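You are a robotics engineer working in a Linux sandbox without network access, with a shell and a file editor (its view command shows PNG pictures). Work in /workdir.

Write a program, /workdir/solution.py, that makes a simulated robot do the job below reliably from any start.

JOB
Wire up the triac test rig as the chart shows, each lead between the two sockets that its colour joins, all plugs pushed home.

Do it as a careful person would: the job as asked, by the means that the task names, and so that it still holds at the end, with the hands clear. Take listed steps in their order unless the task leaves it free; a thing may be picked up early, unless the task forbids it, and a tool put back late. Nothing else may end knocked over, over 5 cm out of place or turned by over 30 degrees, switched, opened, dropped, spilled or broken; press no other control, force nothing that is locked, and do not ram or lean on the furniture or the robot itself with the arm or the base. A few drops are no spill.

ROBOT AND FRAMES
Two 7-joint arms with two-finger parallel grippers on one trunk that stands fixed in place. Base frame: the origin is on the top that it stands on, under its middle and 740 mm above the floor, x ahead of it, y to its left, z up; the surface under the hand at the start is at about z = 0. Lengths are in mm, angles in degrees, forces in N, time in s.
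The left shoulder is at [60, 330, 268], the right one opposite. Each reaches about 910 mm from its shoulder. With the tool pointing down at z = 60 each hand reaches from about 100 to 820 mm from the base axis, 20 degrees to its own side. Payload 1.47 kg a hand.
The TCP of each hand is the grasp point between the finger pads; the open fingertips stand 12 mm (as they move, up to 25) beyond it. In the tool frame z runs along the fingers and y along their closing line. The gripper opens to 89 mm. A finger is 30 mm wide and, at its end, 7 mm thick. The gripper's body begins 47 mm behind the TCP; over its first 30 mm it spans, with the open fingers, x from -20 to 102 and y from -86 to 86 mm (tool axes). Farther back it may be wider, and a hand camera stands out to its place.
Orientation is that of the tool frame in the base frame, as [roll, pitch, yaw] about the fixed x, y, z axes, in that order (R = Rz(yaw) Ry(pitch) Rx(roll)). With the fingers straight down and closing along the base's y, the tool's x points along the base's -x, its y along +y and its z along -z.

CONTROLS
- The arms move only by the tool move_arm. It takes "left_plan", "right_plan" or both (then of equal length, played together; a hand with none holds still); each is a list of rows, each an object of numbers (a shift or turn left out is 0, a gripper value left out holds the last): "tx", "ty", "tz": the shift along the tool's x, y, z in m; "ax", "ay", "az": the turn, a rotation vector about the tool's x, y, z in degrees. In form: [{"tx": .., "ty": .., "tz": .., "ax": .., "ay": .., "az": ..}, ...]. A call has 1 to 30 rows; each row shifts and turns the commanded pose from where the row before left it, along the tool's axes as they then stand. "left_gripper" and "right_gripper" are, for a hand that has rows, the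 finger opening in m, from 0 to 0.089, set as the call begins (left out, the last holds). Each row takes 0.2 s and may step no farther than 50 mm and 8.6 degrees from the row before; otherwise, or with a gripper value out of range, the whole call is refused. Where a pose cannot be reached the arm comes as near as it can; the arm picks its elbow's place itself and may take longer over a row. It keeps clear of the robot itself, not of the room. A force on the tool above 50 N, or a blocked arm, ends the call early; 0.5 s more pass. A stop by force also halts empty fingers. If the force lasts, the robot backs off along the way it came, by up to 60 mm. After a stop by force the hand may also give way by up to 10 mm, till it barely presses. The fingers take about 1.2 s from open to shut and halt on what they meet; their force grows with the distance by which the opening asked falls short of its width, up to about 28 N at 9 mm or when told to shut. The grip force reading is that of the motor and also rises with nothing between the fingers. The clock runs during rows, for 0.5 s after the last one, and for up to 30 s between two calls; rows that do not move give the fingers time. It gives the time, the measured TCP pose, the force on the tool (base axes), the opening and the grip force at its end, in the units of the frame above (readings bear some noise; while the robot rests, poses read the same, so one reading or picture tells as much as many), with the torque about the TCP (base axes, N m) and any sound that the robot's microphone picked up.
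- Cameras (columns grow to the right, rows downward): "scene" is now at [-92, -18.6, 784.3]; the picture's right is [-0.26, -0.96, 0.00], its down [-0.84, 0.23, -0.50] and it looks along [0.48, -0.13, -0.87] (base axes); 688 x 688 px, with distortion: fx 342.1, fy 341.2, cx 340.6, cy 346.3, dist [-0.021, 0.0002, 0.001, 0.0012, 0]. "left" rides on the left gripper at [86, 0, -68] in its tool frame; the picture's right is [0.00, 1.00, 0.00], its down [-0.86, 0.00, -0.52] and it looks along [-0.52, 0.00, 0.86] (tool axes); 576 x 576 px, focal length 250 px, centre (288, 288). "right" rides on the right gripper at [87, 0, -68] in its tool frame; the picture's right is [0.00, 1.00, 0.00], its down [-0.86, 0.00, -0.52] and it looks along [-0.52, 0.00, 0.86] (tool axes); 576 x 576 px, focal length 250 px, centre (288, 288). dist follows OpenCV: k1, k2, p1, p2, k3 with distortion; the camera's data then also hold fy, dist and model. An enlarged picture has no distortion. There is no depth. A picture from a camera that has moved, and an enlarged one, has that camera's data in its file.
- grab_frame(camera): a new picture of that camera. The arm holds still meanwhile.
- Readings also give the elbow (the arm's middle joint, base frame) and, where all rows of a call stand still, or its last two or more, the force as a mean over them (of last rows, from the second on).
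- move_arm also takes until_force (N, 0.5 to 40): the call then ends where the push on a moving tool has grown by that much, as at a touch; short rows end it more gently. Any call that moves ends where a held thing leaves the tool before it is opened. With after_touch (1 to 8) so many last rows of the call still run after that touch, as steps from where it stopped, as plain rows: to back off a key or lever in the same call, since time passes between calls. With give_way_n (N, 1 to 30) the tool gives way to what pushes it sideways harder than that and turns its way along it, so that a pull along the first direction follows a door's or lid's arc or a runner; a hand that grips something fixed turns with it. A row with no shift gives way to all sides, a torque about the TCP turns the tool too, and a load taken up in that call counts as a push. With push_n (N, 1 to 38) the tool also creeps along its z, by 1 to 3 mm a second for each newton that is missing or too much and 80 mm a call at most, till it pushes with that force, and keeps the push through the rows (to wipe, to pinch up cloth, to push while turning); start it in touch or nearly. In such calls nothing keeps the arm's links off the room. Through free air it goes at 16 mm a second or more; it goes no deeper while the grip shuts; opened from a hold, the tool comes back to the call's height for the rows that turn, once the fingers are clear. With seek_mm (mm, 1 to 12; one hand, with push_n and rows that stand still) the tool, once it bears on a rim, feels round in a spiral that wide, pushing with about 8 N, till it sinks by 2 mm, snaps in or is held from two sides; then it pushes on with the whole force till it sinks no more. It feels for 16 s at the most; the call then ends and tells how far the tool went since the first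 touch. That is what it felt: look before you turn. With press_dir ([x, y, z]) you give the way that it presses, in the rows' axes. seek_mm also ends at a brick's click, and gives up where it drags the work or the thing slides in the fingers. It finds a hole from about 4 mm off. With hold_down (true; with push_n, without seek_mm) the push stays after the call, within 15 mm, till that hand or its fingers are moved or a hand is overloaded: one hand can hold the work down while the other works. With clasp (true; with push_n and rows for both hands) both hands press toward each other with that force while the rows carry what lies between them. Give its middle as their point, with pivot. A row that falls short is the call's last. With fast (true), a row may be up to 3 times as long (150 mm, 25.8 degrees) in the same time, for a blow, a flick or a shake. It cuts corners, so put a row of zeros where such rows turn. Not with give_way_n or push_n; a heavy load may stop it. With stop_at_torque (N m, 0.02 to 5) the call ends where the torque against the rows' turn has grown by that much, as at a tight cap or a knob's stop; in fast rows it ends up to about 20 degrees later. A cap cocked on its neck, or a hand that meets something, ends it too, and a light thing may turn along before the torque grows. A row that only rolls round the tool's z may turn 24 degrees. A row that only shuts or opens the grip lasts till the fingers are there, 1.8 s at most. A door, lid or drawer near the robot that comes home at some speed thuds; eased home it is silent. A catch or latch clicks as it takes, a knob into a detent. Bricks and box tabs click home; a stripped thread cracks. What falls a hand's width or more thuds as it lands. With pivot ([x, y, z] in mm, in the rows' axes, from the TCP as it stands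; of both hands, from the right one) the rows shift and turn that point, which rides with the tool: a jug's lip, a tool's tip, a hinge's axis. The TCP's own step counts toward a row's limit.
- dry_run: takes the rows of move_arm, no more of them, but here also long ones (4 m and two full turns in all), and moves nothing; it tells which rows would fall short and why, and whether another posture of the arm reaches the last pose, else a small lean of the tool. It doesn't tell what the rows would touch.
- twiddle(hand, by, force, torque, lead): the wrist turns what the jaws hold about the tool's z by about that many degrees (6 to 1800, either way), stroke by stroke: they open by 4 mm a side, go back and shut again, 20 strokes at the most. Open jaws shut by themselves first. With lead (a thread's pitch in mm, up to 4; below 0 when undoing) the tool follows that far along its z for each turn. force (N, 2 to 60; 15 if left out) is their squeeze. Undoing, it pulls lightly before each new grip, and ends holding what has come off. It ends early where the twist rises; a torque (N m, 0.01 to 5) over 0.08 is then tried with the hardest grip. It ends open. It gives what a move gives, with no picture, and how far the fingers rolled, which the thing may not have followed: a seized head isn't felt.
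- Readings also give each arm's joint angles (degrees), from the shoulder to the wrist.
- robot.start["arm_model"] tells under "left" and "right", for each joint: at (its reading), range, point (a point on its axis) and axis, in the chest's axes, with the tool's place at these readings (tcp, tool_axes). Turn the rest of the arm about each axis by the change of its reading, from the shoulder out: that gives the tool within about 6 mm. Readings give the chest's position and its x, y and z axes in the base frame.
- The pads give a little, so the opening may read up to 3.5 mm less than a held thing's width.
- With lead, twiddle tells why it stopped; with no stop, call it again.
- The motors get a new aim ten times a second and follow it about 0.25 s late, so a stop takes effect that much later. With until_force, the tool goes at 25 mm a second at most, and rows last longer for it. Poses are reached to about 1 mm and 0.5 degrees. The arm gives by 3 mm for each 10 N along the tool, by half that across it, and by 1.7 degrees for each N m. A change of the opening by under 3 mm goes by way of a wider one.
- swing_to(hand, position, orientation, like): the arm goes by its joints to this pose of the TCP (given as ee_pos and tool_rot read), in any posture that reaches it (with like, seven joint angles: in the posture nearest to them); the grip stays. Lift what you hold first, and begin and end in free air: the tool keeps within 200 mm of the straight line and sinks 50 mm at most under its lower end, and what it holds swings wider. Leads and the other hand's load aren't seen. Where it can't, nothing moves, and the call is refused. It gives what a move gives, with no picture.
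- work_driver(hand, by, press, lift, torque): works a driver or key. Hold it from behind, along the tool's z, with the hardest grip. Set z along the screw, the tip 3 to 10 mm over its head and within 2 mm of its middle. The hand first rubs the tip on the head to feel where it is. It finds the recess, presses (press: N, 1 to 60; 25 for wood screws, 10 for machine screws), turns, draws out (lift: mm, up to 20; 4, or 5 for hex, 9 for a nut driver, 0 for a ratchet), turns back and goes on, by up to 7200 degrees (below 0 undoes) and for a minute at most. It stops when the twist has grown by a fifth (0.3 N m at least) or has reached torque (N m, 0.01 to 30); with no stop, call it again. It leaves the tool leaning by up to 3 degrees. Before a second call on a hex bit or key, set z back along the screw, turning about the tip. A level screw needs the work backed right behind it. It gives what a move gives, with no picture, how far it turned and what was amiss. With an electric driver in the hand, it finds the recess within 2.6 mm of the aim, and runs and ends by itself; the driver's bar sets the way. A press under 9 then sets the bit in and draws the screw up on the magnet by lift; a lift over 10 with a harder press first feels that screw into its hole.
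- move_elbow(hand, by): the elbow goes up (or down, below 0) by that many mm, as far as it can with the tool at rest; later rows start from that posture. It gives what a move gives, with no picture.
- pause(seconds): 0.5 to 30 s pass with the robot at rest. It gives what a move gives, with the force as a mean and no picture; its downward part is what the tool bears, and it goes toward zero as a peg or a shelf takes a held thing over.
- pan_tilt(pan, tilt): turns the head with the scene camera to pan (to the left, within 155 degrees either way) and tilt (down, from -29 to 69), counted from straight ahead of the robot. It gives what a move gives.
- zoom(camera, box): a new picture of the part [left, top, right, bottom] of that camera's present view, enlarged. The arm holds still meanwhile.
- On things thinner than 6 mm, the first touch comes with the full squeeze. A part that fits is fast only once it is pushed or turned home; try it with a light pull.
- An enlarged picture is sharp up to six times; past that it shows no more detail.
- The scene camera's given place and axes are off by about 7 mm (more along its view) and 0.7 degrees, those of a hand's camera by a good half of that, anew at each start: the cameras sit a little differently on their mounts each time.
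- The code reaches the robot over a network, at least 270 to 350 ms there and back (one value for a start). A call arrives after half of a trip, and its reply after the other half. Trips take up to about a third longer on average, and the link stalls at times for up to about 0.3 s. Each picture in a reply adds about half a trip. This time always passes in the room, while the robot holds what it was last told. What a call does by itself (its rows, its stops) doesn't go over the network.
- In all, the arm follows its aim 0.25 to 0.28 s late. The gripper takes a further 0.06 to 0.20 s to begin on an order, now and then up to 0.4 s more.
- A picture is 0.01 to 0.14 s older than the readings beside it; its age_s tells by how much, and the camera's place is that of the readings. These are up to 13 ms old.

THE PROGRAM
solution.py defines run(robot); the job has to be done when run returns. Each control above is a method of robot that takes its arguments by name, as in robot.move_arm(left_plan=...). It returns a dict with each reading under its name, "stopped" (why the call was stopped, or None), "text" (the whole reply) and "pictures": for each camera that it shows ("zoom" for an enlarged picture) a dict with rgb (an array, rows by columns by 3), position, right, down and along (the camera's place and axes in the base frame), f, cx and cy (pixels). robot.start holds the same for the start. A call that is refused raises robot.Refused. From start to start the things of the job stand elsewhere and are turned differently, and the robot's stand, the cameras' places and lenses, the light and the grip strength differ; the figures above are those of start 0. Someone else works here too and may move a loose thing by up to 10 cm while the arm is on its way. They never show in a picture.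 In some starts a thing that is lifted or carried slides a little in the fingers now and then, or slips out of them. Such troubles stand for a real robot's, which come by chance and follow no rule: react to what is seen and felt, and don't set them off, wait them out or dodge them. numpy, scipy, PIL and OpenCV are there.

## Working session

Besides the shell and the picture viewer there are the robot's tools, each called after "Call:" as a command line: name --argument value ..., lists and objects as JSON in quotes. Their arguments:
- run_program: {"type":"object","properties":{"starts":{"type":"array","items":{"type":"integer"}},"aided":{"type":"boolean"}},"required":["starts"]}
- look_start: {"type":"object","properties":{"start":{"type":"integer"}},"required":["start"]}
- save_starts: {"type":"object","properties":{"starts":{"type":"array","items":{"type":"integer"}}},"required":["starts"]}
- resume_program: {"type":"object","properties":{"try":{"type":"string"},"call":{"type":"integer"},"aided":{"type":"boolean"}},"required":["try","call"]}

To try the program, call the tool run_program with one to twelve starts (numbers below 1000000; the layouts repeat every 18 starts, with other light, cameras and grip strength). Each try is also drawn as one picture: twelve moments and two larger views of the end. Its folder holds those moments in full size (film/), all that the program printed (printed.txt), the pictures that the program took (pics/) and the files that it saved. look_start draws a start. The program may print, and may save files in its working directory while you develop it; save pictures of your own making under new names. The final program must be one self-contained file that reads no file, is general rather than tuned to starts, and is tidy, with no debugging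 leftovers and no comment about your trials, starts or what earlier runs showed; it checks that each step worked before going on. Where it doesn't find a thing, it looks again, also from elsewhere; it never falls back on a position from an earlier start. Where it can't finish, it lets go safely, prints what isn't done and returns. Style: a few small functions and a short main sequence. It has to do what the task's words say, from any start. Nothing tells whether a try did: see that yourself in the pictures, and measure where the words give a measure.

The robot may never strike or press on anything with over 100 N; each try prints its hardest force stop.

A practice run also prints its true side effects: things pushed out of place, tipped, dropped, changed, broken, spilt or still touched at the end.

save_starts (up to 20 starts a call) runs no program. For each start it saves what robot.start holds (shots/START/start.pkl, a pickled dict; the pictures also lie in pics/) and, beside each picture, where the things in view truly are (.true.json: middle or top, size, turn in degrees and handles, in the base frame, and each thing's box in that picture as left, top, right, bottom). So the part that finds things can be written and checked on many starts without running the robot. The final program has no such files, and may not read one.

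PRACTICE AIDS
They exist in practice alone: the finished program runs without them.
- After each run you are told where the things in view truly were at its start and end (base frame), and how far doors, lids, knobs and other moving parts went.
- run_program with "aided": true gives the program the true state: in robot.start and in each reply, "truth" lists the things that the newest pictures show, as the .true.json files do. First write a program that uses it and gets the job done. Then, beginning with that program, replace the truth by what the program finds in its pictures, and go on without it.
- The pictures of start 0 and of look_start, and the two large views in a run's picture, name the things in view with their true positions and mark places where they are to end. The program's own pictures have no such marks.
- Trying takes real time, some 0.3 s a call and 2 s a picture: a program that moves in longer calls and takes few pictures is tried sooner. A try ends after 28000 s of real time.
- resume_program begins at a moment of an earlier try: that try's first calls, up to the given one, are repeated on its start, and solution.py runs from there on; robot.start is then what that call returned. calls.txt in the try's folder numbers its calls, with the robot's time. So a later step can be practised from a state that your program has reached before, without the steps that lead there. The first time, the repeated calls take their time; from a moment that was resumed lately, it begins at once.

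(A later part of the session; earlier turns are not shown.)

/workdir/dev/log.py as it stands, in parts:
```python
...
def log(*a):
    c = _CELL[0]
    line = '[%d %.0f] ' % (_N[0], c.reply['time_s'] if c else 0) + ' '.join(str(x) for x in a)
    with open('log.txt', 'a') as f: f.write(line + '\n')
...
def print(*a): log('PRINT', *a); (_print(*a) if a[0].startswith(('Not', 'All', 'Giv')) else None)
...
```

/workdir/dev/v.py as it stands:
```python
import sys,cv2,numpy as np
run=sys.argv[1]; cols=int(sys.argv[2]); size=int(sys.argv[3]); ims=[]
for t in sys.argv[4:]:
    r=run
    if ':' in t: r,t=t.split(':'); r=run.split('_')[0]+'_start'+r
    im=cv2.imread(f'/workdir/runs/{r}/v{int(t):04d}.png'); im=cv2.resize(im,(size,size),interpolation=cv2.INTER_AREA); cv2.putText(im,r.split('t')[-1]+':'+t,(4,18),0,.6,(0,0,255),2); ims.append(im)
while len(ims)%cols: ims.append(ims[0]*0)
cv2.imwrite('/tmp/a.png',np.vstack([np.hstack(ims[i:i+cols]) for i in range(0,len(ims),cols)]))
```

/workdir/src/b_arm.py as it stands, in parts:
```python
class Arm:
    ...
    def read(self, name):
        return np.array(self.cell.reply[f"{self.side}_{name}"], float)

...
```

View /tmp/a.png

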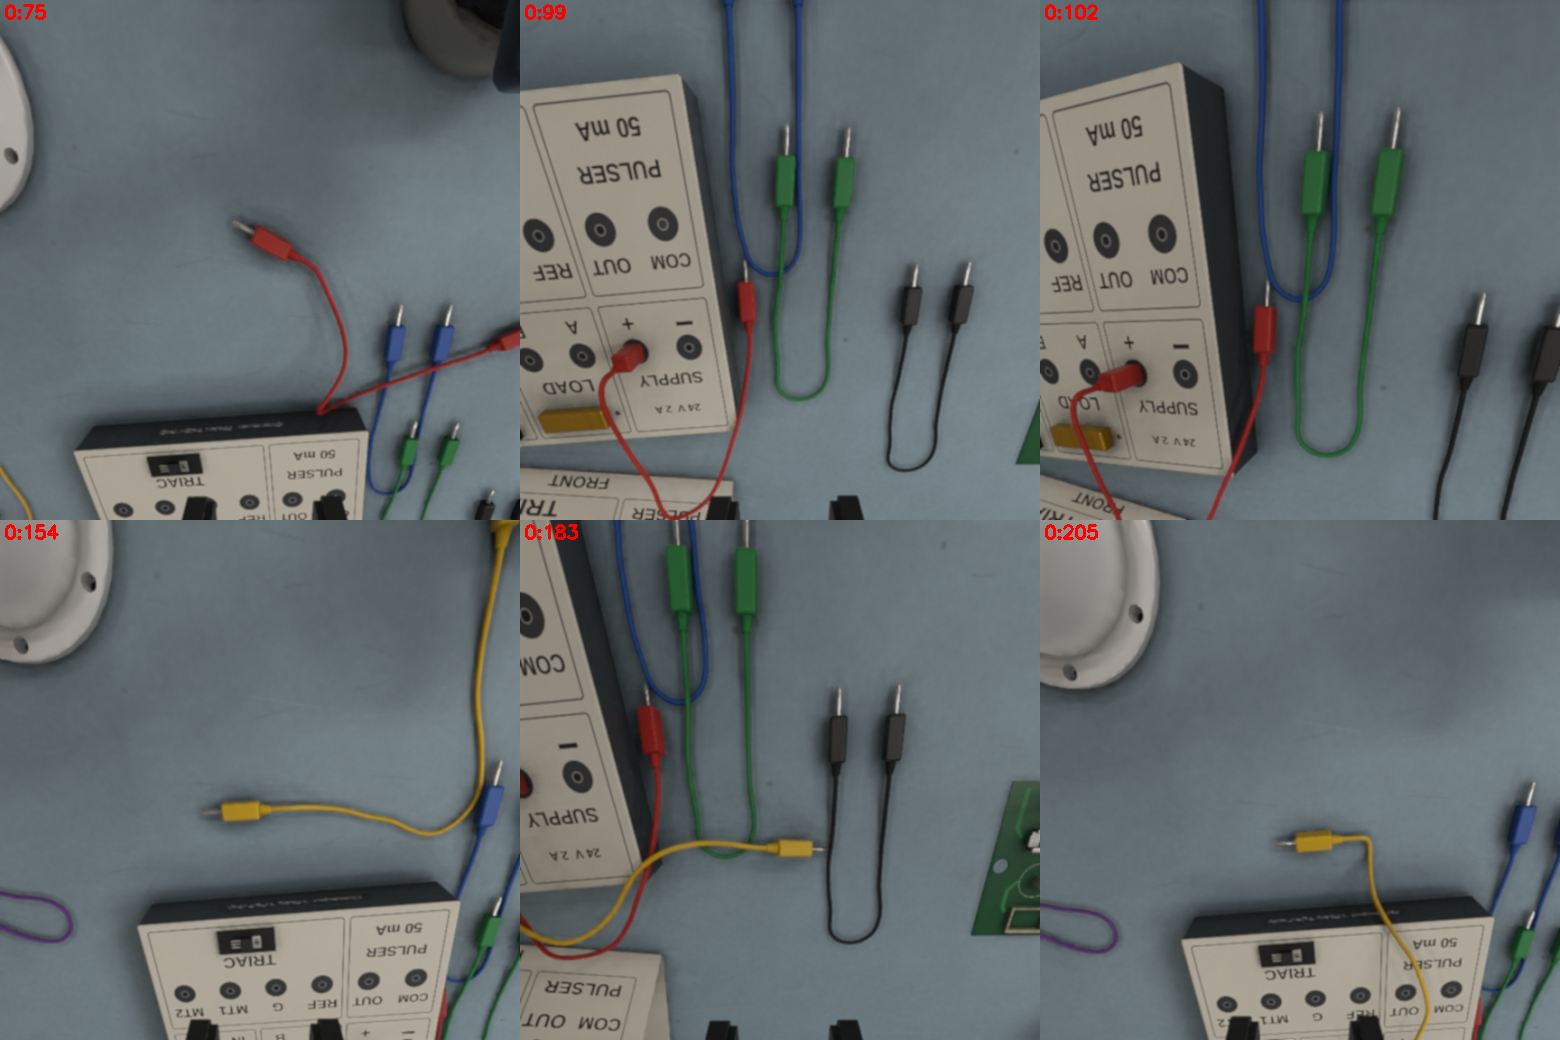

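```bash
cd /workdir && cat > dev/pushes.py <<'E'
import sys,re,glob
for f in sorted(glob.glob(f'/workdir/runs/{sys.argv[1]}*/log.txt')):
    L=open(f).read().split('\n'); plug=plan=grip=touch=''
    for l in L:
        if '  plug ' in l: plug=l
        if 'PLAN' in l: plan=l
        if 'gripped' in l: grip=l.split()[3]
        if 'first touch' in l: touch=re.search(r'touch: (\[.*?\])',l).group(1)
        if 'PUSH' in l:
            m=re.search(r'plug (\w+) \[(.*?)\] crowd (\S+).*?(tilt.*)?$',plug); n=m.group(2).split()
            print(f.split('/')[-2][9:],l.split()[0][1:],m.group(1)[:3],'z',n[2],'dip',n[4],m.group(4),'cr',m.group(3),'S'+re.search(r'socket (\d+)',plan).group(1),'h'+re.search(r'goal .*?h(\d+)',plan).group(1),'tz',re.search(r'toolz \[(\S+),',plan).group(1),'g',grip,re.search(r'PUSH (.*?\])',l).group(1),'touch',touch)
E
python dev/pushes.py 014; grep -n -i -E "force on|blocked|above 50|caught" runs/014_start0/log.txt | cut -c1-330 | grep -v "as much as was asked" | head
```

```text
0 94 red z 6. dip 0. tilt 90 cr 0.00 S1 h180 tz 0.78 g 12.0 True [-1.2 -0.9 -0.9] touch [-1.8, -0.7, -7.1]
0 174 yel z 7.5 dip 5.6 tilt 83 cr 0.00 S2 h180 tz 0.78 g 12.0 False [2.8 0.5 5. ] touch [3.5, 1.5, -11.0]
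0 178 yel z 7.5 dip 5.6 tilt 83 cr 0.00 S2 h180 tz 0.78 g 12.0 True [-0.   0.3 -2.4] touch [0.7, 0.3, -18.5]
0 376 gre z 6. dip 0. tilt 90 cr 0.00 S7 h180 tz 0.78 g 12.2 True [-0.5 -0.4 -0.5] touch [0.4, -0.1, -16.8]
0 526 blu z 6. dip 0. tilt 90 cr 0.00 S6 h180 tz 0.69 g 12.3 False [1.  0.  1.6] touch [1.3, 0.7, -14.3]
0 530 blu z 6. dip 0. tilt 90 cr 0.00 S6 h180 tz 0.69 g 12.3 False [-0.6 -0.4  0.6] touch [-0.3, -1.0, -15.6]
0 585 blu z 6. dip 0. tilt 90 cr 0.00 S6 h180 tz 0.78 g 12.2 False [-0.5 -0.5  1.8] touch [-2.7, -0.7, -9.7]
0 589 blu z 6. dip 0. tilt 90 cr 0.00 S6 h180 tz 0.78 g 12.2 False [-0.6 -1.2  1.9] touch [-2.7, -0.8, -9.4]
0 621 blu z 6. dip 0. tilt 90 cr 0.00 S6 h155 tz 0.78 g 11.8 False [-2.9  0.5  2.8] touch [-4.0, 1.1, -4.5]
0 625 blu z 6. dip 0. tilt 90 cr 0.00 S6 h155 tz 0.78 g 11.8 False [-2.3  1.5  4.3] touch [-2.0, 0.8, -10.7]
0 725 bla z 6. dip 0. tilt 90 cr 0.00 S0 h155 tz 0.69 g 12.1 True [-1.2  0.2 -1. ] touch [-1.9, 1.1, -15.1]
0 830 gre z 6. dip 0. tilt 88 cr 0.00 S9 h130 tz 0.78 g 12.3 False [-1.1  1.   3.5] touch [-0.3, 2.4, -11.8]
0 834 gre z 6. dip 0. tilt 88 cr 0.00 S9 h130 tz 0.78 g 12.3 True [-0.1  0.9 -0.4] touch [-0.3, 0.8, -7.0]
0 881 blu z 4.6 dip -1. tilt 90 cr 0.00 S6 h180 tz 0.78 g 11.8 True [ 1.2 -0.2 -0.3] touch [1.6, 0.6, -16.1]
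0 923 blu z 8.8 dip 8.8 tilt 82 cr 0.00 S8 h180 tz 0.78 g 12.1 False [-2.7 -0.5  6. ] touch [-3.7, -0.1, -11.4]
0 927 blu z 8.8 dip 8.8 tilt 82 cr 0.00 S8 h180 tz 0.78 g 12.1 False [-1.8 -0.9  5.8] touch [-0.8, -0.5, -5.9]
0 973 blu z 6.9 dip 6. tilt 80 cr 0.09 S8 h180 tz 0.78 g 12.4 True [ 2.4 -0.6  3. ] touch [3.6, -0.6, -16.0]
0 1018 yel z 6. dip 0. tilt 90 cr 0.01 S5 h180 tz 0.78 g 12.0 False [-1.  -0.9  4.7] touch [-1.4, 0.0, -11.1]
0 1022 yel z 6. dip 0. tilt 90 cr 0.01 S5 h180 tz 0.78 g 12.0 True [-0.8 -0.5 -0.6] touch [-0.9, -0.9, -7.7]
0 1259 red z 6. dip 0. tilt 90 cr 0.00 S4 h180 tz 0.78 g 11.9 False [ -6.5   7.2 -32.2] touch [-6.2, 10.0, -0.3]
0 1263 red z 6. dip 0. tilt 90 cr 0.00 S4 h180 tz 0.78 g 11.9 False [ -5.7  16.  -32.1] touch [-7.0, 15.0, -0.2]
4 87 red z 6. dip 0. tilt 86 cr 0.00 S1 h180 tz 0.78 g 12.0 True [ 1.4 -1.3 -0.2] touch [1.0, -0.9, -7.6]
4 302 yel z 6. dip 0. tilt 90 cr 0.00 S2 h180 tz 0.78 g 11.9 True [-1.3 -0.8  0.4] touch [-1.3, -0.3, -6.9]
4 533 pur z 6. dip 0. None cr 0.00 S3 h180 tz 0.78 g 12.1 False [-0.6 -3.3  6.1] touch [0.3, -2.8, -4.6]
4 537 pur z 6. dip 0. None cr 0.00 S3 h180 tz 0.78 g 12.1 False [-0.3 -0.5  5.6] touch [-0.6, 0.1, -5.6]
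4 573 pur z 6. dip 0. None cr 0.00 S3 h180 tz 0.78 g 11.8 True [-1.8 -1.1 -0.4] touch [-1.5, -0.7, -7.4]
4 636 pur z 6. dip 0. None cr 0.00 S11 h130 tz 0.69 g 12.0 True [-0.1 -0.4  0.9] touch [-0.7, 1.2, -11.0]
4 709 bla z 4.3 dip -1.6 tilt 90 cr 0.00 S0 h180 tz 0.78 g 11.8 True [ 1.2 -0.7 -0.2] touch [0.0, 0.0, -6.7]
4 831 bla z 7.8 dip 7. tilt 83 cr 0.00 S10 h155 tz 0.69 g 11.9 False [-7.2  0.7 -2.9] touch [-7.1, 0.5, -11.6]
4 835 bla z 7.8 dip 7. tilt 83 cr 0.00 S10 h155 tz 0.69 g 11.9 False [ 3.9 -4.5 -2.4] touch [3.8, -3.6, -3.3]
4 890 gre z 6. dip 0. tilt 90 cr 0.03 S7 h180 tz 0.69 g 11.9 False [-189.4  -40.8  250. ] touch [3.8, -3.6, -3.3]
4 894 gre z 6. dip 0. tilt 90 cr 0.03 S7 h180 tz 0.69 g 11.9 False [-170.6  -37.   251.4] touch [3.8, -3.6, -3.3]
4 937 gre z 7.1 dip 6.4 tilt 81 cr 0.00 S7 h180 tz 0.78 g 11.9 True [ 1.6 -1.3 -1.7] touch [1.2, -1.1, -9.1]
4 1163 blu z 6. dip 0. tilt 90 cr 0.00 S6 h180 tz 0.78 g 12.0 True [-0.7 -1.1 -0.5] touch [-2.4, -0.7, -8.2]
4 1326 red z 22.6 dip -3.2 tilt 100 cr 0.05 S4 h180 tz 0.78 g 12.3 False [-2.5 -1.8  4.8] touch [-3.6, -0.8, -7.3]
4 1330 red z 22.6 dip -3.2 tilt 100 cr 0.05 S4 h180 tz 0.78 g 12.3 False [-2.4 -1.9  4.5] touch [-2.5, -1.3, -6.9]
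4 1494 bla z 6. dip 0. tilt 87 cr 0.00 S10 h155 tz 0.62 g 15.7 False [-2.  -0.   4.6] touch [-1.0, 0.2, -6.8]
4 1498 bla z 6. dip 0. tilt 87 cr 0.00 S10 h155 tz 0.62 g 15.7 False [-2.2  0.1  4.2] touch [-2.3, 0.2, -11.0]
4 1524 bla z 8.3 dip -8.3 tilt 87 cr 0.00 S10 h155 tz 0.69 g 12.4 False [-1.6  2.5  9.4] touch [-1.1, 3.1, -9.6]
4 1528 bla z 8.3 dip -8.3 tilt 87 cr 0.00 S10 h155 tz 0.69 g 12.4 True [ 0.9 -1.2  2.3] touch [1.8, -1.1, -11.8]
4 2215 blu z 6. dip 0. tilt 89 cr 0.00 S8 h180 tz 0.78 g 12.1 True [-1.7 -1.4  0.5] touch [-1.9, -1.0, -7.4]
5 145 yel z 6. dip 0. tilt 90 cr 0.00 S2 h180 tz 0.78 g 12.2 True [-0.4 -0.9 -0.4] touch [-1.2, -0.8, -6.9]
5 416 bla z 6. dip 0. tilt 84 cr 0.00 S0 h180 tz 0.78 g 12.1 True [ 1.8 -0.5 -1.7] touch [2.6, -0.5, -11.4]
5 457 bla z 7. dip 8.6 tilt 82 cr 0.00 S10 h105 tz 0.78 g 12.2 True [ 1.5  0.4 -1.2] touch [0.2, 0.7, -7.7]
5 481 gre z 6. dip 0. tilt 90 cr 0.00 S7 h180 tz 0.78 g 12.1 True [-0.3 -0.5 -0.6] touch [-2.4, -0.5, -11.4]
5 629 gre z 6. dip 0. tilt 90 cr 0.00 S9 h105 tz 0.78 g 12.2 False [-0.1  1.8  4.6] touch [0.1, 1.1, -10.8]
5 633 gre z 6. dip 0. tilt 90 cr 0.00 S9 h105 tz 0.78 g 12.2 True [0.5 1.  0.4] touch [0.1, 0.3, -7.0]
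5 657 blu z 6. dip 0. tilt 90 cr 0.00 S6 h180 tz 0.69 g 11.9 True [-1.  -0.9 -1.5] touch [-1.5, -0.8, -7.5]
5 678 blu z 8.3 dip 11.6 tilt 78 cr 0.00 S8 h180 tz 0.78 g 11.9 True [-0.7 -0.9  0.6] touch [-2.1, -0.5, -16.8]
5 702 red z 6. dip 0. tilt 90 cr 0.00 S1 h180 tz 0.78 g 12.1 True [-1.6 -0.9  0.5] touch [-1.7, -0.8, -11.2]
5 913 pur z 4.6 dip -0.6 None cr 0.00 S3 h180 tz 0.78 g 12.2 False [0.7 0.1 4.1] touch [1.5, 1.1, -11.6]
5 917 pur z 4.6 dip -0.6 None cr 0.00 S3 h180 tz 0.78 g 12.2 False [ 1.7 -1.7  2.6] touch [0.4, -1.5, -4.0]
5 997 pur z 6. dip 0. None cr 0.00 S3 h180 tz 0.78 g 12.1 False [ 1.4 -0.8  3.5] touch [2.1, -0.6, -12.3]
5 1001 pur z 6. dip 0. None cr 0.00 S3 h180 tz 0.78 g 12.1 False [ 2.6 -0.5  3.9] touch [2.6, 0.5, -11.9]
5 1133 red z 8. dip 13.1 tilt 82 cr 0.05 S4 h180 tz 0.78 g 12.8 False [2.3 1.5 2.5] touch [0.4, 2.6, -12.6]
5 1137 red z 8. dip 13.1 tilt 82 cr 0.05 S4 h180 tz 0.78 g 12.8 False [ 2.  -0.2  2.1] touch [1.8, 0.4, -11.0]
5 1183 red z 8.6 dip 4.4 tilt 86 cr 0.04 S4 h180 tz 0.78 g 12.9 False [-4.8  1.  -4.3] touch [-4.6, 0.3, -15.2]
5 1187 red z 8.6 dip 4.4 tilt 86 cr 0.04 S4 h180 tz 0.78 g 12.9 False [-4.9 -5.4 -4. ] touch [-4.9, -5.2, -2.3]
520:[1095 2667]   make_safe left [398.7 115.3  85.4] 16.8 <run_path>.Setback: the lead was caught
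522:[1097 2673]     move_arm {} stopped in row 4 (left hand): the force on the tool passed its limit at 53 N (the readings are from after the  [] F [-2.4, 1.5, 3.2] [0.2, -0.2, 0.6]
524:[1100 2679] PRINT black lead: the lead was caught
625:[1316 3139]     move_arm {'until_force': 5} stopped in row 1 (left hand): the force on the tool passed its limit at 56 N (the readings are from after the  [] F [3.2, 0.9, 3.9] [0.5, -0.3, 0.6]
```

```bash
cd /workdir && ls runs/014_start5/film runs/014_start5/pics | head -30; sed -n 500,526p runs/014_start0/log.txt | cut -c1-250; grep -E "PLAN|PRINT|ADVANCE" runs/014_start5/log.txt | cut -c1-200 | sed 's/toolz//; s/  */ /g' | head -40
```

```text
runs/014_start5/film:
00_0s.png
01_90s.png
02_232s.png
03_363s.png
04_722s.png
05_1144s.png
06_1586s.png
07_2181s.png
08_2987s.png
09_3490s.png
10_4087s.png
11_4626s.png

runs/014_start5/pics:
000_left.json
000_left.png
000_right.json
000_right.png
000_scene.json
000_scene.png
005_zoom.json
005_zoom.png
009_zoom.json
009_zoom.png
013_zoom.json
013_zoom.png
016_zoom.json
016_zoom.png
020_zoom.json
[1063 2597]   settle none black [ 621.1 -273.2   92.5  232.6    0.     0.5] ['1060', '1063']
[1063 2597]   settle none black [ 773.1 -123.7   -7.3   55.5    0.     0.5] ['1060', '1063']
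[1063 2597]   glance [ 771.5 -111.     0. ]
[1063 2597]   glance [378.  37.   0.]
[1070 2618]   plug black [318.7  81.1   6.  255.4   0.    0.5] crowd 0.22 ['1067', '1070'] err [-0.3  0.6 -1. ] dh 0.4 tilt 90
[1070 2618]   settle none black [397.1 116.3  55.4 232.7   0.    0.5] ['1067', '1070']
[1070 2618]   PLAN 2.2s left [319.  81.   6.] h255 toolz [0.66, -0.24, -0.71] q [   7.   -2.    0.  136.   41.   75. -138.] socket None goal [285.  -5.   6.] h240 trail None
[1075 2629]   plug black [318.7  80.9   6.  255.6   0.    0.4] crowd 0.21 ['1067', '1070', '1075'] err [-0.2  0.7 -1. ] dh 0.6 tilt 90
[1077 2633]     move_arm {'until_force': 5} stopped in row 1 (left hand): the force on the tool changed by as much as was asked; the commanded pose now li [] F [-1.1, 4.1, 4.7] [-0.2, -1.4, 0.4]
[1078 2635]   make_safe left [346.5 115.8  63.3] 33.6 <run_path>.Setback: the fingers met something on their way to the plug
[1080 2640] PRINT black lead: the fingers met something on their way to the plug
[1080 2640] ADVANCE black [0, 1, 2, 5, 6, 7, 8, 9]
[1080 2640]   glance [317.5  80.    0. ]
[1086 2648]   plug black [316.2  83.    7.5 240.3  13.4   0.2] crowd 0.18 ['1083', '1086'] err [ 0.5  0.4 -1.3] dh -1.7 tilt 76
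[1086 2648]   plug black [397.8 114.7  58.7 186.7  26.8   0.9] crowd 0.02 ['1083', '1086'] err [ 2.6  0.6 -1.1] dh -49.3 tilt 1
[1086 2648]   settle none black [372.9 164.4  17.7  88.7   0.    0.5] ['1083', '1086']
[1086 2648]   PLAN 2.1s left [398. 115.  59.] h187 toolz [0.42, 0.0, -0.91] q [  33.  -15.   -0.  130.   -1.   64. -139.] socket None goal [330.  10.   6.] h240 trail None
[1091 2659]   plug black [398.9 114.6  58.1 186.   29.1   1.1] crowd 0.02 ['1083', '1086', '1091'] err [ 2.   0.7 -2.2] dh -50.0 tilt 1
[1094 2666]   gripped 16.8 27.2 F [ 0.2 -0.9  1. ]
[1095 2667]     move_arm {'until_force': 6} stopped in row 1 (left hand): the force on the tool changed by as much as was asked; the commanded pose now li [] F [-0.7, 0.5, 1.4] [-0.3, -0.2, -0.1]
[1095 2667]   make_safe left [398.7 115.3  85.4] 16.8 <run_path>.Setback: the lead was caught
[1096 2672]     move_arm {} None ['heard: pop'] F [0.3, -0.9, 0.7] [0.0, 0.0, 0.9]
[1097 2673]     move_arm {} stopped in row 4 (left hand): the force on the tool passed its limit at 53 N (the readings are from after the  [] F [-2.4, 1.5, 3.2] [0.2, -0.2, 0.6]
[1098 2675]     move_arm {'until_force': 3} stopped in row 1 (left hand): the force on the tool changed by as much as was asked; the commanded pose now li [] F [-0.6, 1.1, 1.9] [0.1, 0.0, 0.5]
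[1100 2679] PRINT black lead: the lead was caught
[1100 2679] ADVANCE black [0, 1, 2, 5, 6, 7, 8, 9]
[1100 2679]   glance [345.  10.   0.]
[41 80] ADVANCE red []
[47 103] PLAN 3.3s left [ 170. -219. 6.] h210 [0.69, 0.0, -0.72] q [ 66. 21. -13. 107. 53. 70. -124.] socket 1 goal [412. -96. 62.] h130 trail [300. 40. 6.] h210
[66 162] PRINT red lead: the lead was caught
[66 162] ADVANCE red []
[72 172] PLAN 1.8s left [ 147. -184. 6.] h248 [0.78, 0.0, -0.63] q [ 62. -8. 2. 149. 91. 36. -127.] socket 1 goal [412. -96. 62.] h180 trail [300. 40. 6.] h210
[90 229] PRINT red lead: the lead was caught
[90 229] ADVANCE red []
[96 239] PLAN 2.1s left [ 150. -179. 9.] h205 [0.42, 0.0, -0.91] q [ 75. 9. 1. 112. 7. 58. 98.] socket None goal [165. -95. 6.] h240 trail [195. 72. 6.] h80
[99 247] PRINT red lead: the left arm finds no way
[99 247] ADVANCE yellow []
[105 258] PLAN 3.5s right [ 206. -414. 6.] h190 [0.42, 0.0, -0.91] q [-36. -32. 23. 151. 0. 81. 152.] socket None goal [ 150. -110. 6.] h240 trail [235. 37. 6.] h60
[122 313] ADVANCE yellow []
[129 326] PLAN 2.1s left [ 139. -108. 6.] h242 [0.78, 0.0, -0.63] q [ 52. -18. 1. 159. 79. 46. -127.] socket 2 goal [ 414. -134. 62.] h180 trail [300. 25. 6.] h210
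[147 387] ADVANCE yellow [2]
[153 396] PRINT yellow lead: no hand can take a yellow plug
[153 396] ADVANCE yellow [2]
[159 406] PRINT yellow lead: no hand can take a yellow plug
[159 406] ADVANCE yellow [2]
[165 417] PRINT yellow lead: no hand can take a yellow plug
[165 417] ADVANCE purple [2]
[172 431] PLAN 4.5s right [ 225. -472. 6.] h177 [0.4, 0.14, -0.91] q [-20. -24. 2. 148. -14. 78. 150.] socket None goal [180. -95. 6.] h270 trail [238. 65. 6.] h70
[189 489] ADVANCE purple [2]
[196 502] PLAN 8.7s left [180. -96. 7.] h300 [0.42, 0.0, -0.91] q [ 76. -19. 1. 149. -8. 34. 23.] socket None goal [315. 70. 6.] h240 trail [185. 179. 6.] h140
[213 565] ADVANCE purple [2]
[219 575] PLAN 2.5s left [313. 72. 8.] h264 [0.42, 0.0, -0.91] q [ 40. -25. -1. 149. 9. 52. -62.] socket None goal [240. 55. 6.] h210 trail [182. 215. 6.] h110
[236 630] ADVANCE purple [2]
[242 639] PLAN 3.3s left [238. 59. 7.] h234 [0.42, 0.0, -0.91] q [ 49. -30. -2. 151. 10. 57. -84.] socket None goal [150. -95. 6.] h240 trail [180. 72. 6.] h80
[259 693] ADVANCE purple [2]
[265 702] PLAN 6.4s left [154. -96. 7.] h274 [0.42, 0.0, -0.91] q [ 77. -20. -1. 149. 4. 35. -13.] socket None goal [315. 55. 6.] h240 trail [185. 164. 6.] h140
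[282 761] ADVANCE purple [2]
[288 770] PLAN 8.6s left [330. 53. 7.] h278 [0.42, 0.0, -0.91] q [ 39. -36. -12. 166. 36. 34. -81.] socket None goal [165. -95. 6.] h240 trail [195. 72. 6.] h80
[305 831] ADVANCE purple [2]
[311 840] PLAN 7.9s left [154. -97. 6.] h238 [0.42, 0.0, -0.91] q [ 69. -18. -4. 148. 31. 40. -80.] socket None goal [315. 70. 6.] h240 trail [155. 128. 6.] h160
[328 902] ADVANCE purple [2]
[334 911] PLAN 3.0s left [313. 70. 8.] h297 [0.42, 0.0, -0.91] q [ 43. -41. -3. 165. 9. 38. -30.] socket None goal [ 165. -110. 6.] h240 trail [195. 57. 6.] h80
[351 967] ADVANCE black [2]
[377 1031] PLAN 14.0s left [295. 162. 6.] h152 [0.42, 0.0, -0.91] q [ 121. -19. -83. 125. -13. 83. -160.] socket None goal [285. 55. 6.] h240 trail [200. 202. 6.] h120
[394 1099] ADVANCE black [2]
[400 1108] PLAN 2.0s left [283. 55. 6.] h239 [0.78, 0.0, -0.63] q [ 18. -11. -4. 146. 44. 68. -133.] socket 0 goal [411. -58. 62.] h180 trail [405. 115. 6.] h150
[418 1178] ADVANCE black [0, 2]
```

View /workdir/runs/014_start5/film.png

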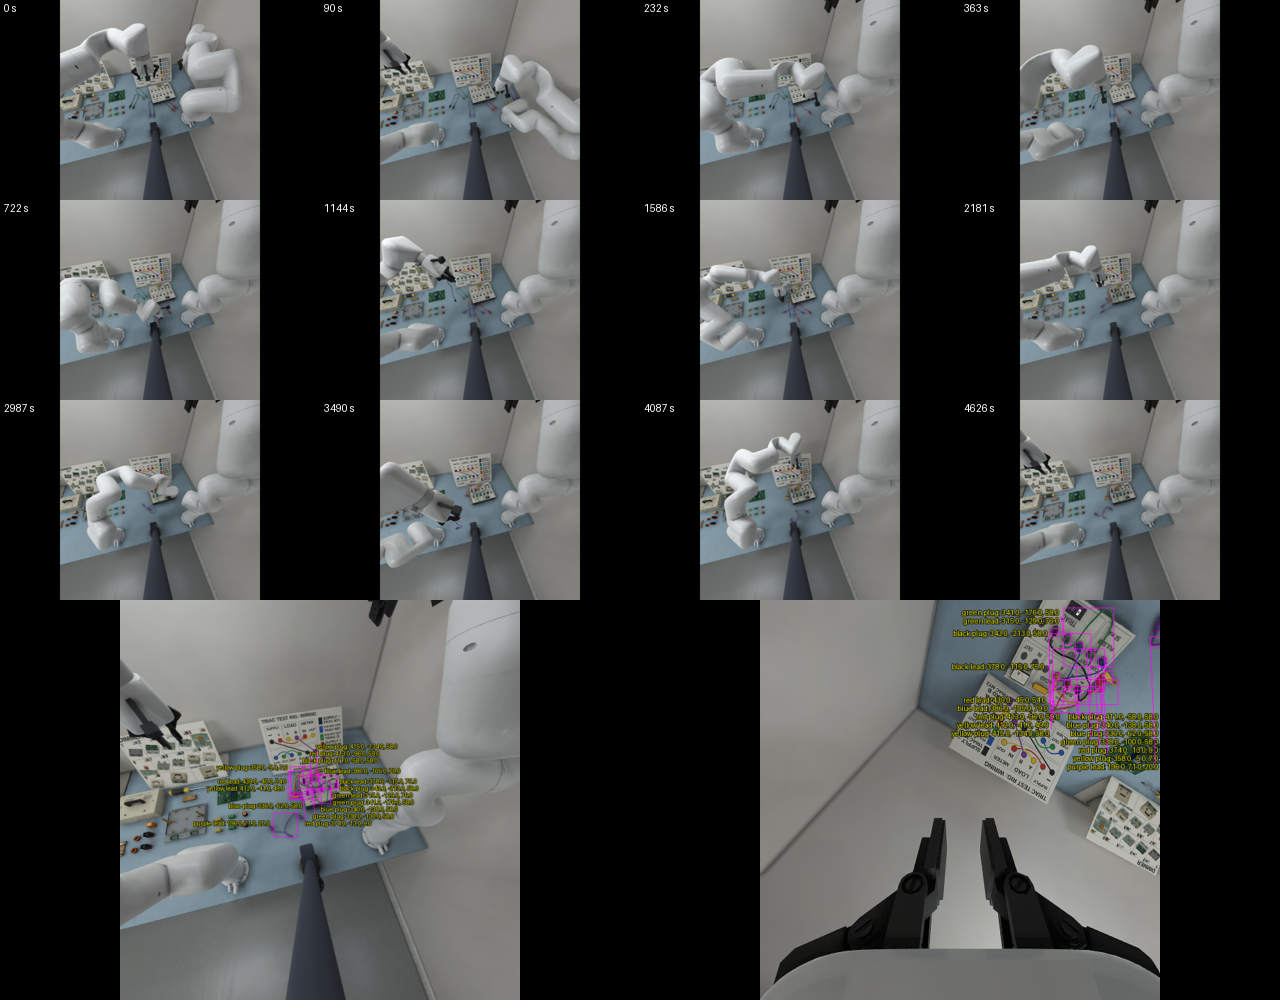

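```bash
cd /workdir && sed -n 8,32p runs/014_start5/log.txt | cut -c1-250 | sed 's/the force on the tool changed.*\[\]//' ; python dev/v.py 014_start5 4 400 44 69 93 126 150 193 216 239 262 285 421 484
```

```text
[47 103]   plug red [ 188.8 -252.1    6.   210.1    0.     0.1] crowd 0.00 ['0044', '0047'] err [ 0.1 -1.1  0. ] dh 0.1 tilt 90
[47 103]   plug red [ 170.  -219.2    6.   209.8    0.     0.1] crowd 0.00 ['0044', '0047'] err [ 0. -1.  0.] dh -0.2 tilt 90
[47 103]   PLAN 3.3s left [ 170. -219.    6.] h210 toolz [0.69, 0.0, -0.72] q [  66.   21.  -13.  107.   53.   70. -124.] socket 1 goal [412. -96.  62.] h130 trail [300.  40.   6.] h210
[53 118]   plug red [ 170.1 -219.4    6.   209.9    0.     0.2] crowd 0.00 ['0044', '0047', '0053'] err [-0.  -0.7  0. ] dh -0.1 tilt 90
[56 124]   gripped 12.1 27.7 F [ 0.5  0.4 -0.1]
[57 126]     move_arm {'until_force': 6} stopped in row 2 (left hand):  F [2.6, 1.4, -0.9] [0.9, -0.5, 1.2]
[58 141]   make_safe left [ 185.1 -212.4  410.6] 12.1 <run_path>.Setback: the lead was caught
[64 158]     move_arm {'until_force': 3} stopped in row 3 (left hand):  F [-0.6, -0.4, 0.8] [-0.4, 0.2, 1.1]
[66 162] PRINT red lead: the lead was caught
[66 162] ADVANCE red []
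[66 162]   glance [ 165. -170.    0.]
[72 172]   plug red [ 251.4 -266.1    6.   264.7    0.     0.4] crowd 0.00 ['0069', '0072'] err [ 0.1  0.  -2. ] dh -1.3 tilt 90
[72 172]   plug red [ 146.8 -183.5    6.   247.7    0.     0.2] crowd 0.00 ['0069', '0072'] err [ 0.4 -0.5  0. ] dh 178.7 tilt 90
[72 172]   PLAN 1.8s left [ 147. -184.    6.] h248 toolz [0.78, 0.0, -0.63] q [  62.   -8.    2.  149.   91.   36. -127.] socket 1 goal [412. -96.  62.] h180 trail [300.  40.   6.] h210
[77 184]   plug red [ 146.8 -183.4    6.   247.7    0.     0.2] crowd 0.00 ['0069', '0072', '0077'] err [ 0.3 -0.6  0. ] dh 178.7 tilt 90
[80 190]   gripped 12.1 27.7 F [-1.  -0.2  0.2]
[81 204]     move_arm {'until_force': 6} stopped in row 10 (left hand):  F [0.9, 2.0, 0.3] [-0.6, 0.2, -0.4]
[82 208]   make_safe left [ 154.4 -165.8  405.2] 12.1 <run_path>.Setback: the lead was caught
[90 229] PRINT red lead: the lead was caught
[90 229] ADVANCE red []
[90 229]   glance [ 150. -170.    0.]
[96 239]   plug red [ 150.5 -179.3    9.4  205.4   18.8    0.3] crowd 0.00 ['0093', '0096'] err [ 0.6 -0.  -1.8] dh -0.6 tilt 72
[96 239]   PLAN 2.1s left [ 150. -179.    9.] h205 toolz [0.42, 0.0, -0.91] q [ 75.   9.   1. 112.   7.  58.  98.] socket None goal [165. -95.   6.] h240 trail [195.  72.   6.] h80
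[98 247] REFUSED swing_to swing_to was refused: it found no way there; nothing moved
[99 247]   make_safe left [369.2 303.5 472.4] 26.0 <run_path>.Setback: the left arm finds no way[ WARN:0@0.266] global loadsave.cpp:275 findDecoder imread_('/workdir/runs/014_start5/v0484.png'): can't open/read file: check file path/integrity
Traceback (most recent call last):
  File "/workdir/dev/v.py", line 6, in <module>
    im=cv2.imread(f'/workdir/runs/{r}/v{int(t):04d}.png'); im=cv2.resize(im,(size,size),interpolation=cv2.INTER_AREA); cv2.putText(im,r.split('t')[-1]+':'+t,(4,18),0,.6,(0,0,255),2); ims.append(im)
                                                              ~~~~~~~~~~^^^^^^^^^^^^^^^^^^^^^^^^^^^^^^^^^^^^^^^^^^^^^
cv2.error: OpenCV(4.12.0) /io/opencv/modules/imgproc/src/resize.cpp:4208: error: (-215:Assertion failed) !ssize.empty() in function 'resize'
```

View /tmp/a.png

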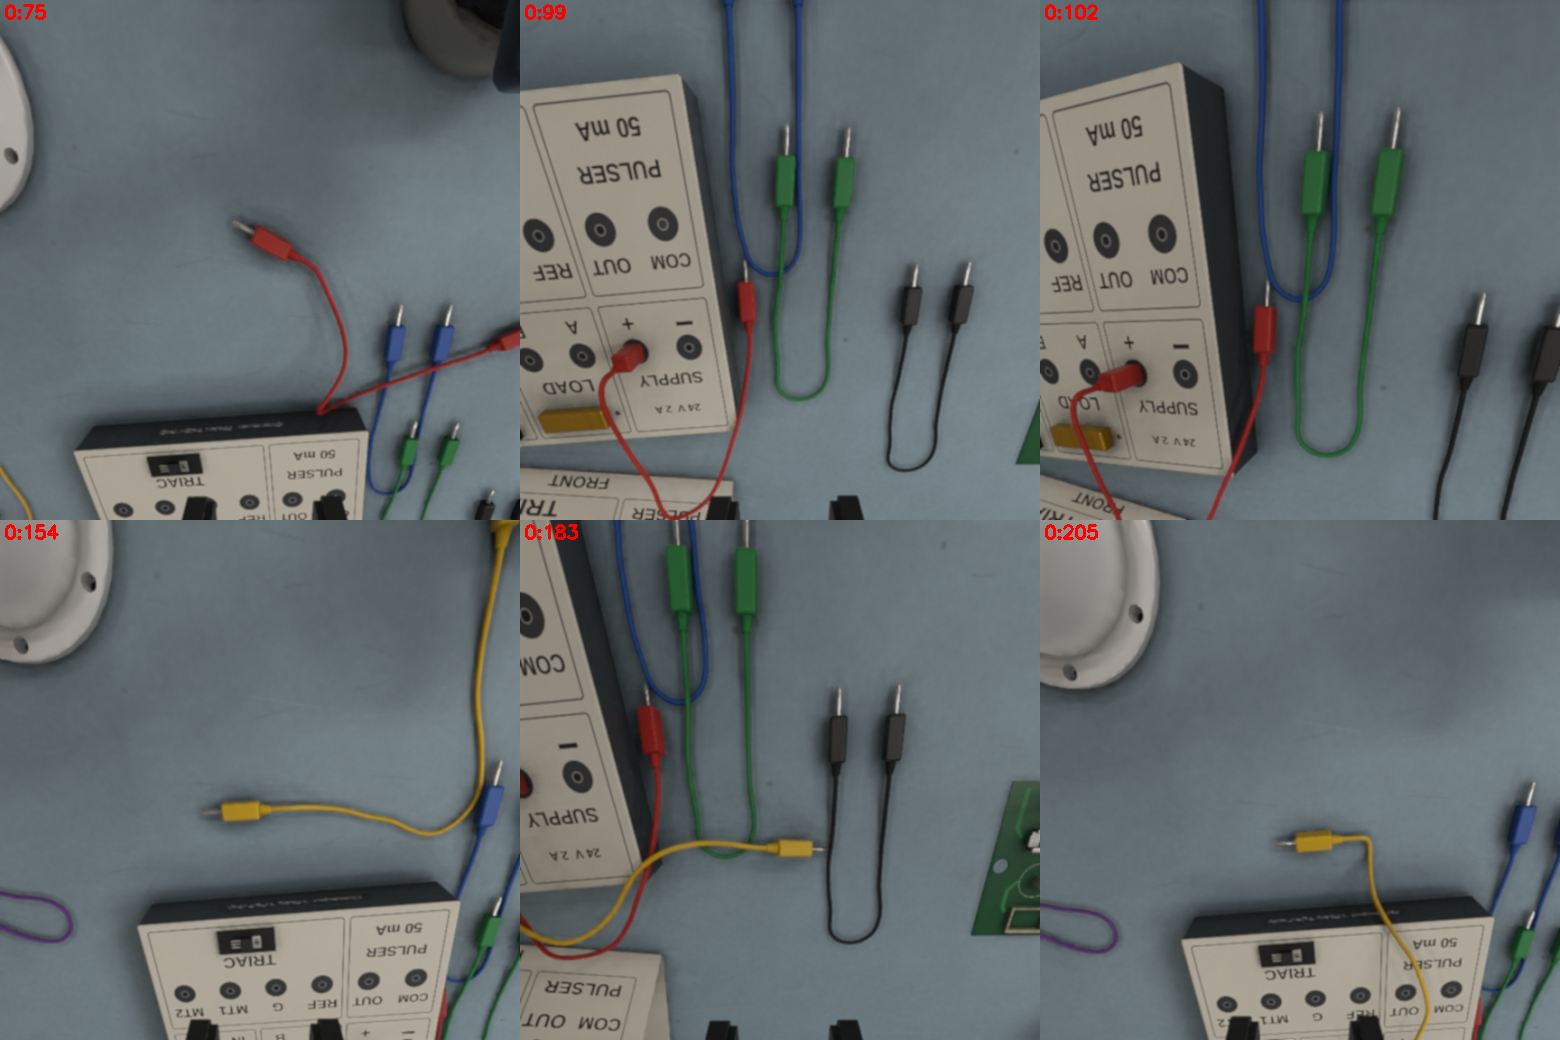

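```bash
cd /workdir && cat > dev/v.py <<'E'
import sys,cv2,numpy as np,glob,os
run=sys.argv[1]; cols=int(sys.argv[2]); size=int(sys.argv[3]); ims=[]
if os.path.exists('/tmp/a.png'): os.remove('/tmp/a.png')
for t in sys.argv[4:]:
    r=run
    if ':' in t: r,t=t.split(':'); r=run.split('_')[0]+'_start'+r
    fs=sorted(glob.glob(f'/workdir/runs/{r}/v[0-9]*.png')); f=next((f for f in fs if int(f[-8:-4])>=int(t)),fs[-1])
    im=cv2.resize(cv2.imread(f),(size,size),interpolation=cv2.INTER_AREA); cv2.putText(im,r.split('t')[-1]+':'+str(int(f[-8:-4])),(4,18),0,.6,(0,0,255),2); ims.append(im)
while len(ims)%cols: ims.append(ims[0]*0)
cv2.imwrite('/tmp/a.png',np.vstack([np.hstack(ims[i:i+cols]) for i in range(0,len(ims),cols)]))
E
python dev/v.py 014_start5 4 400 44 69 93 126 150 193 216 239 262 285 421 484
```

```text
(no output)
```

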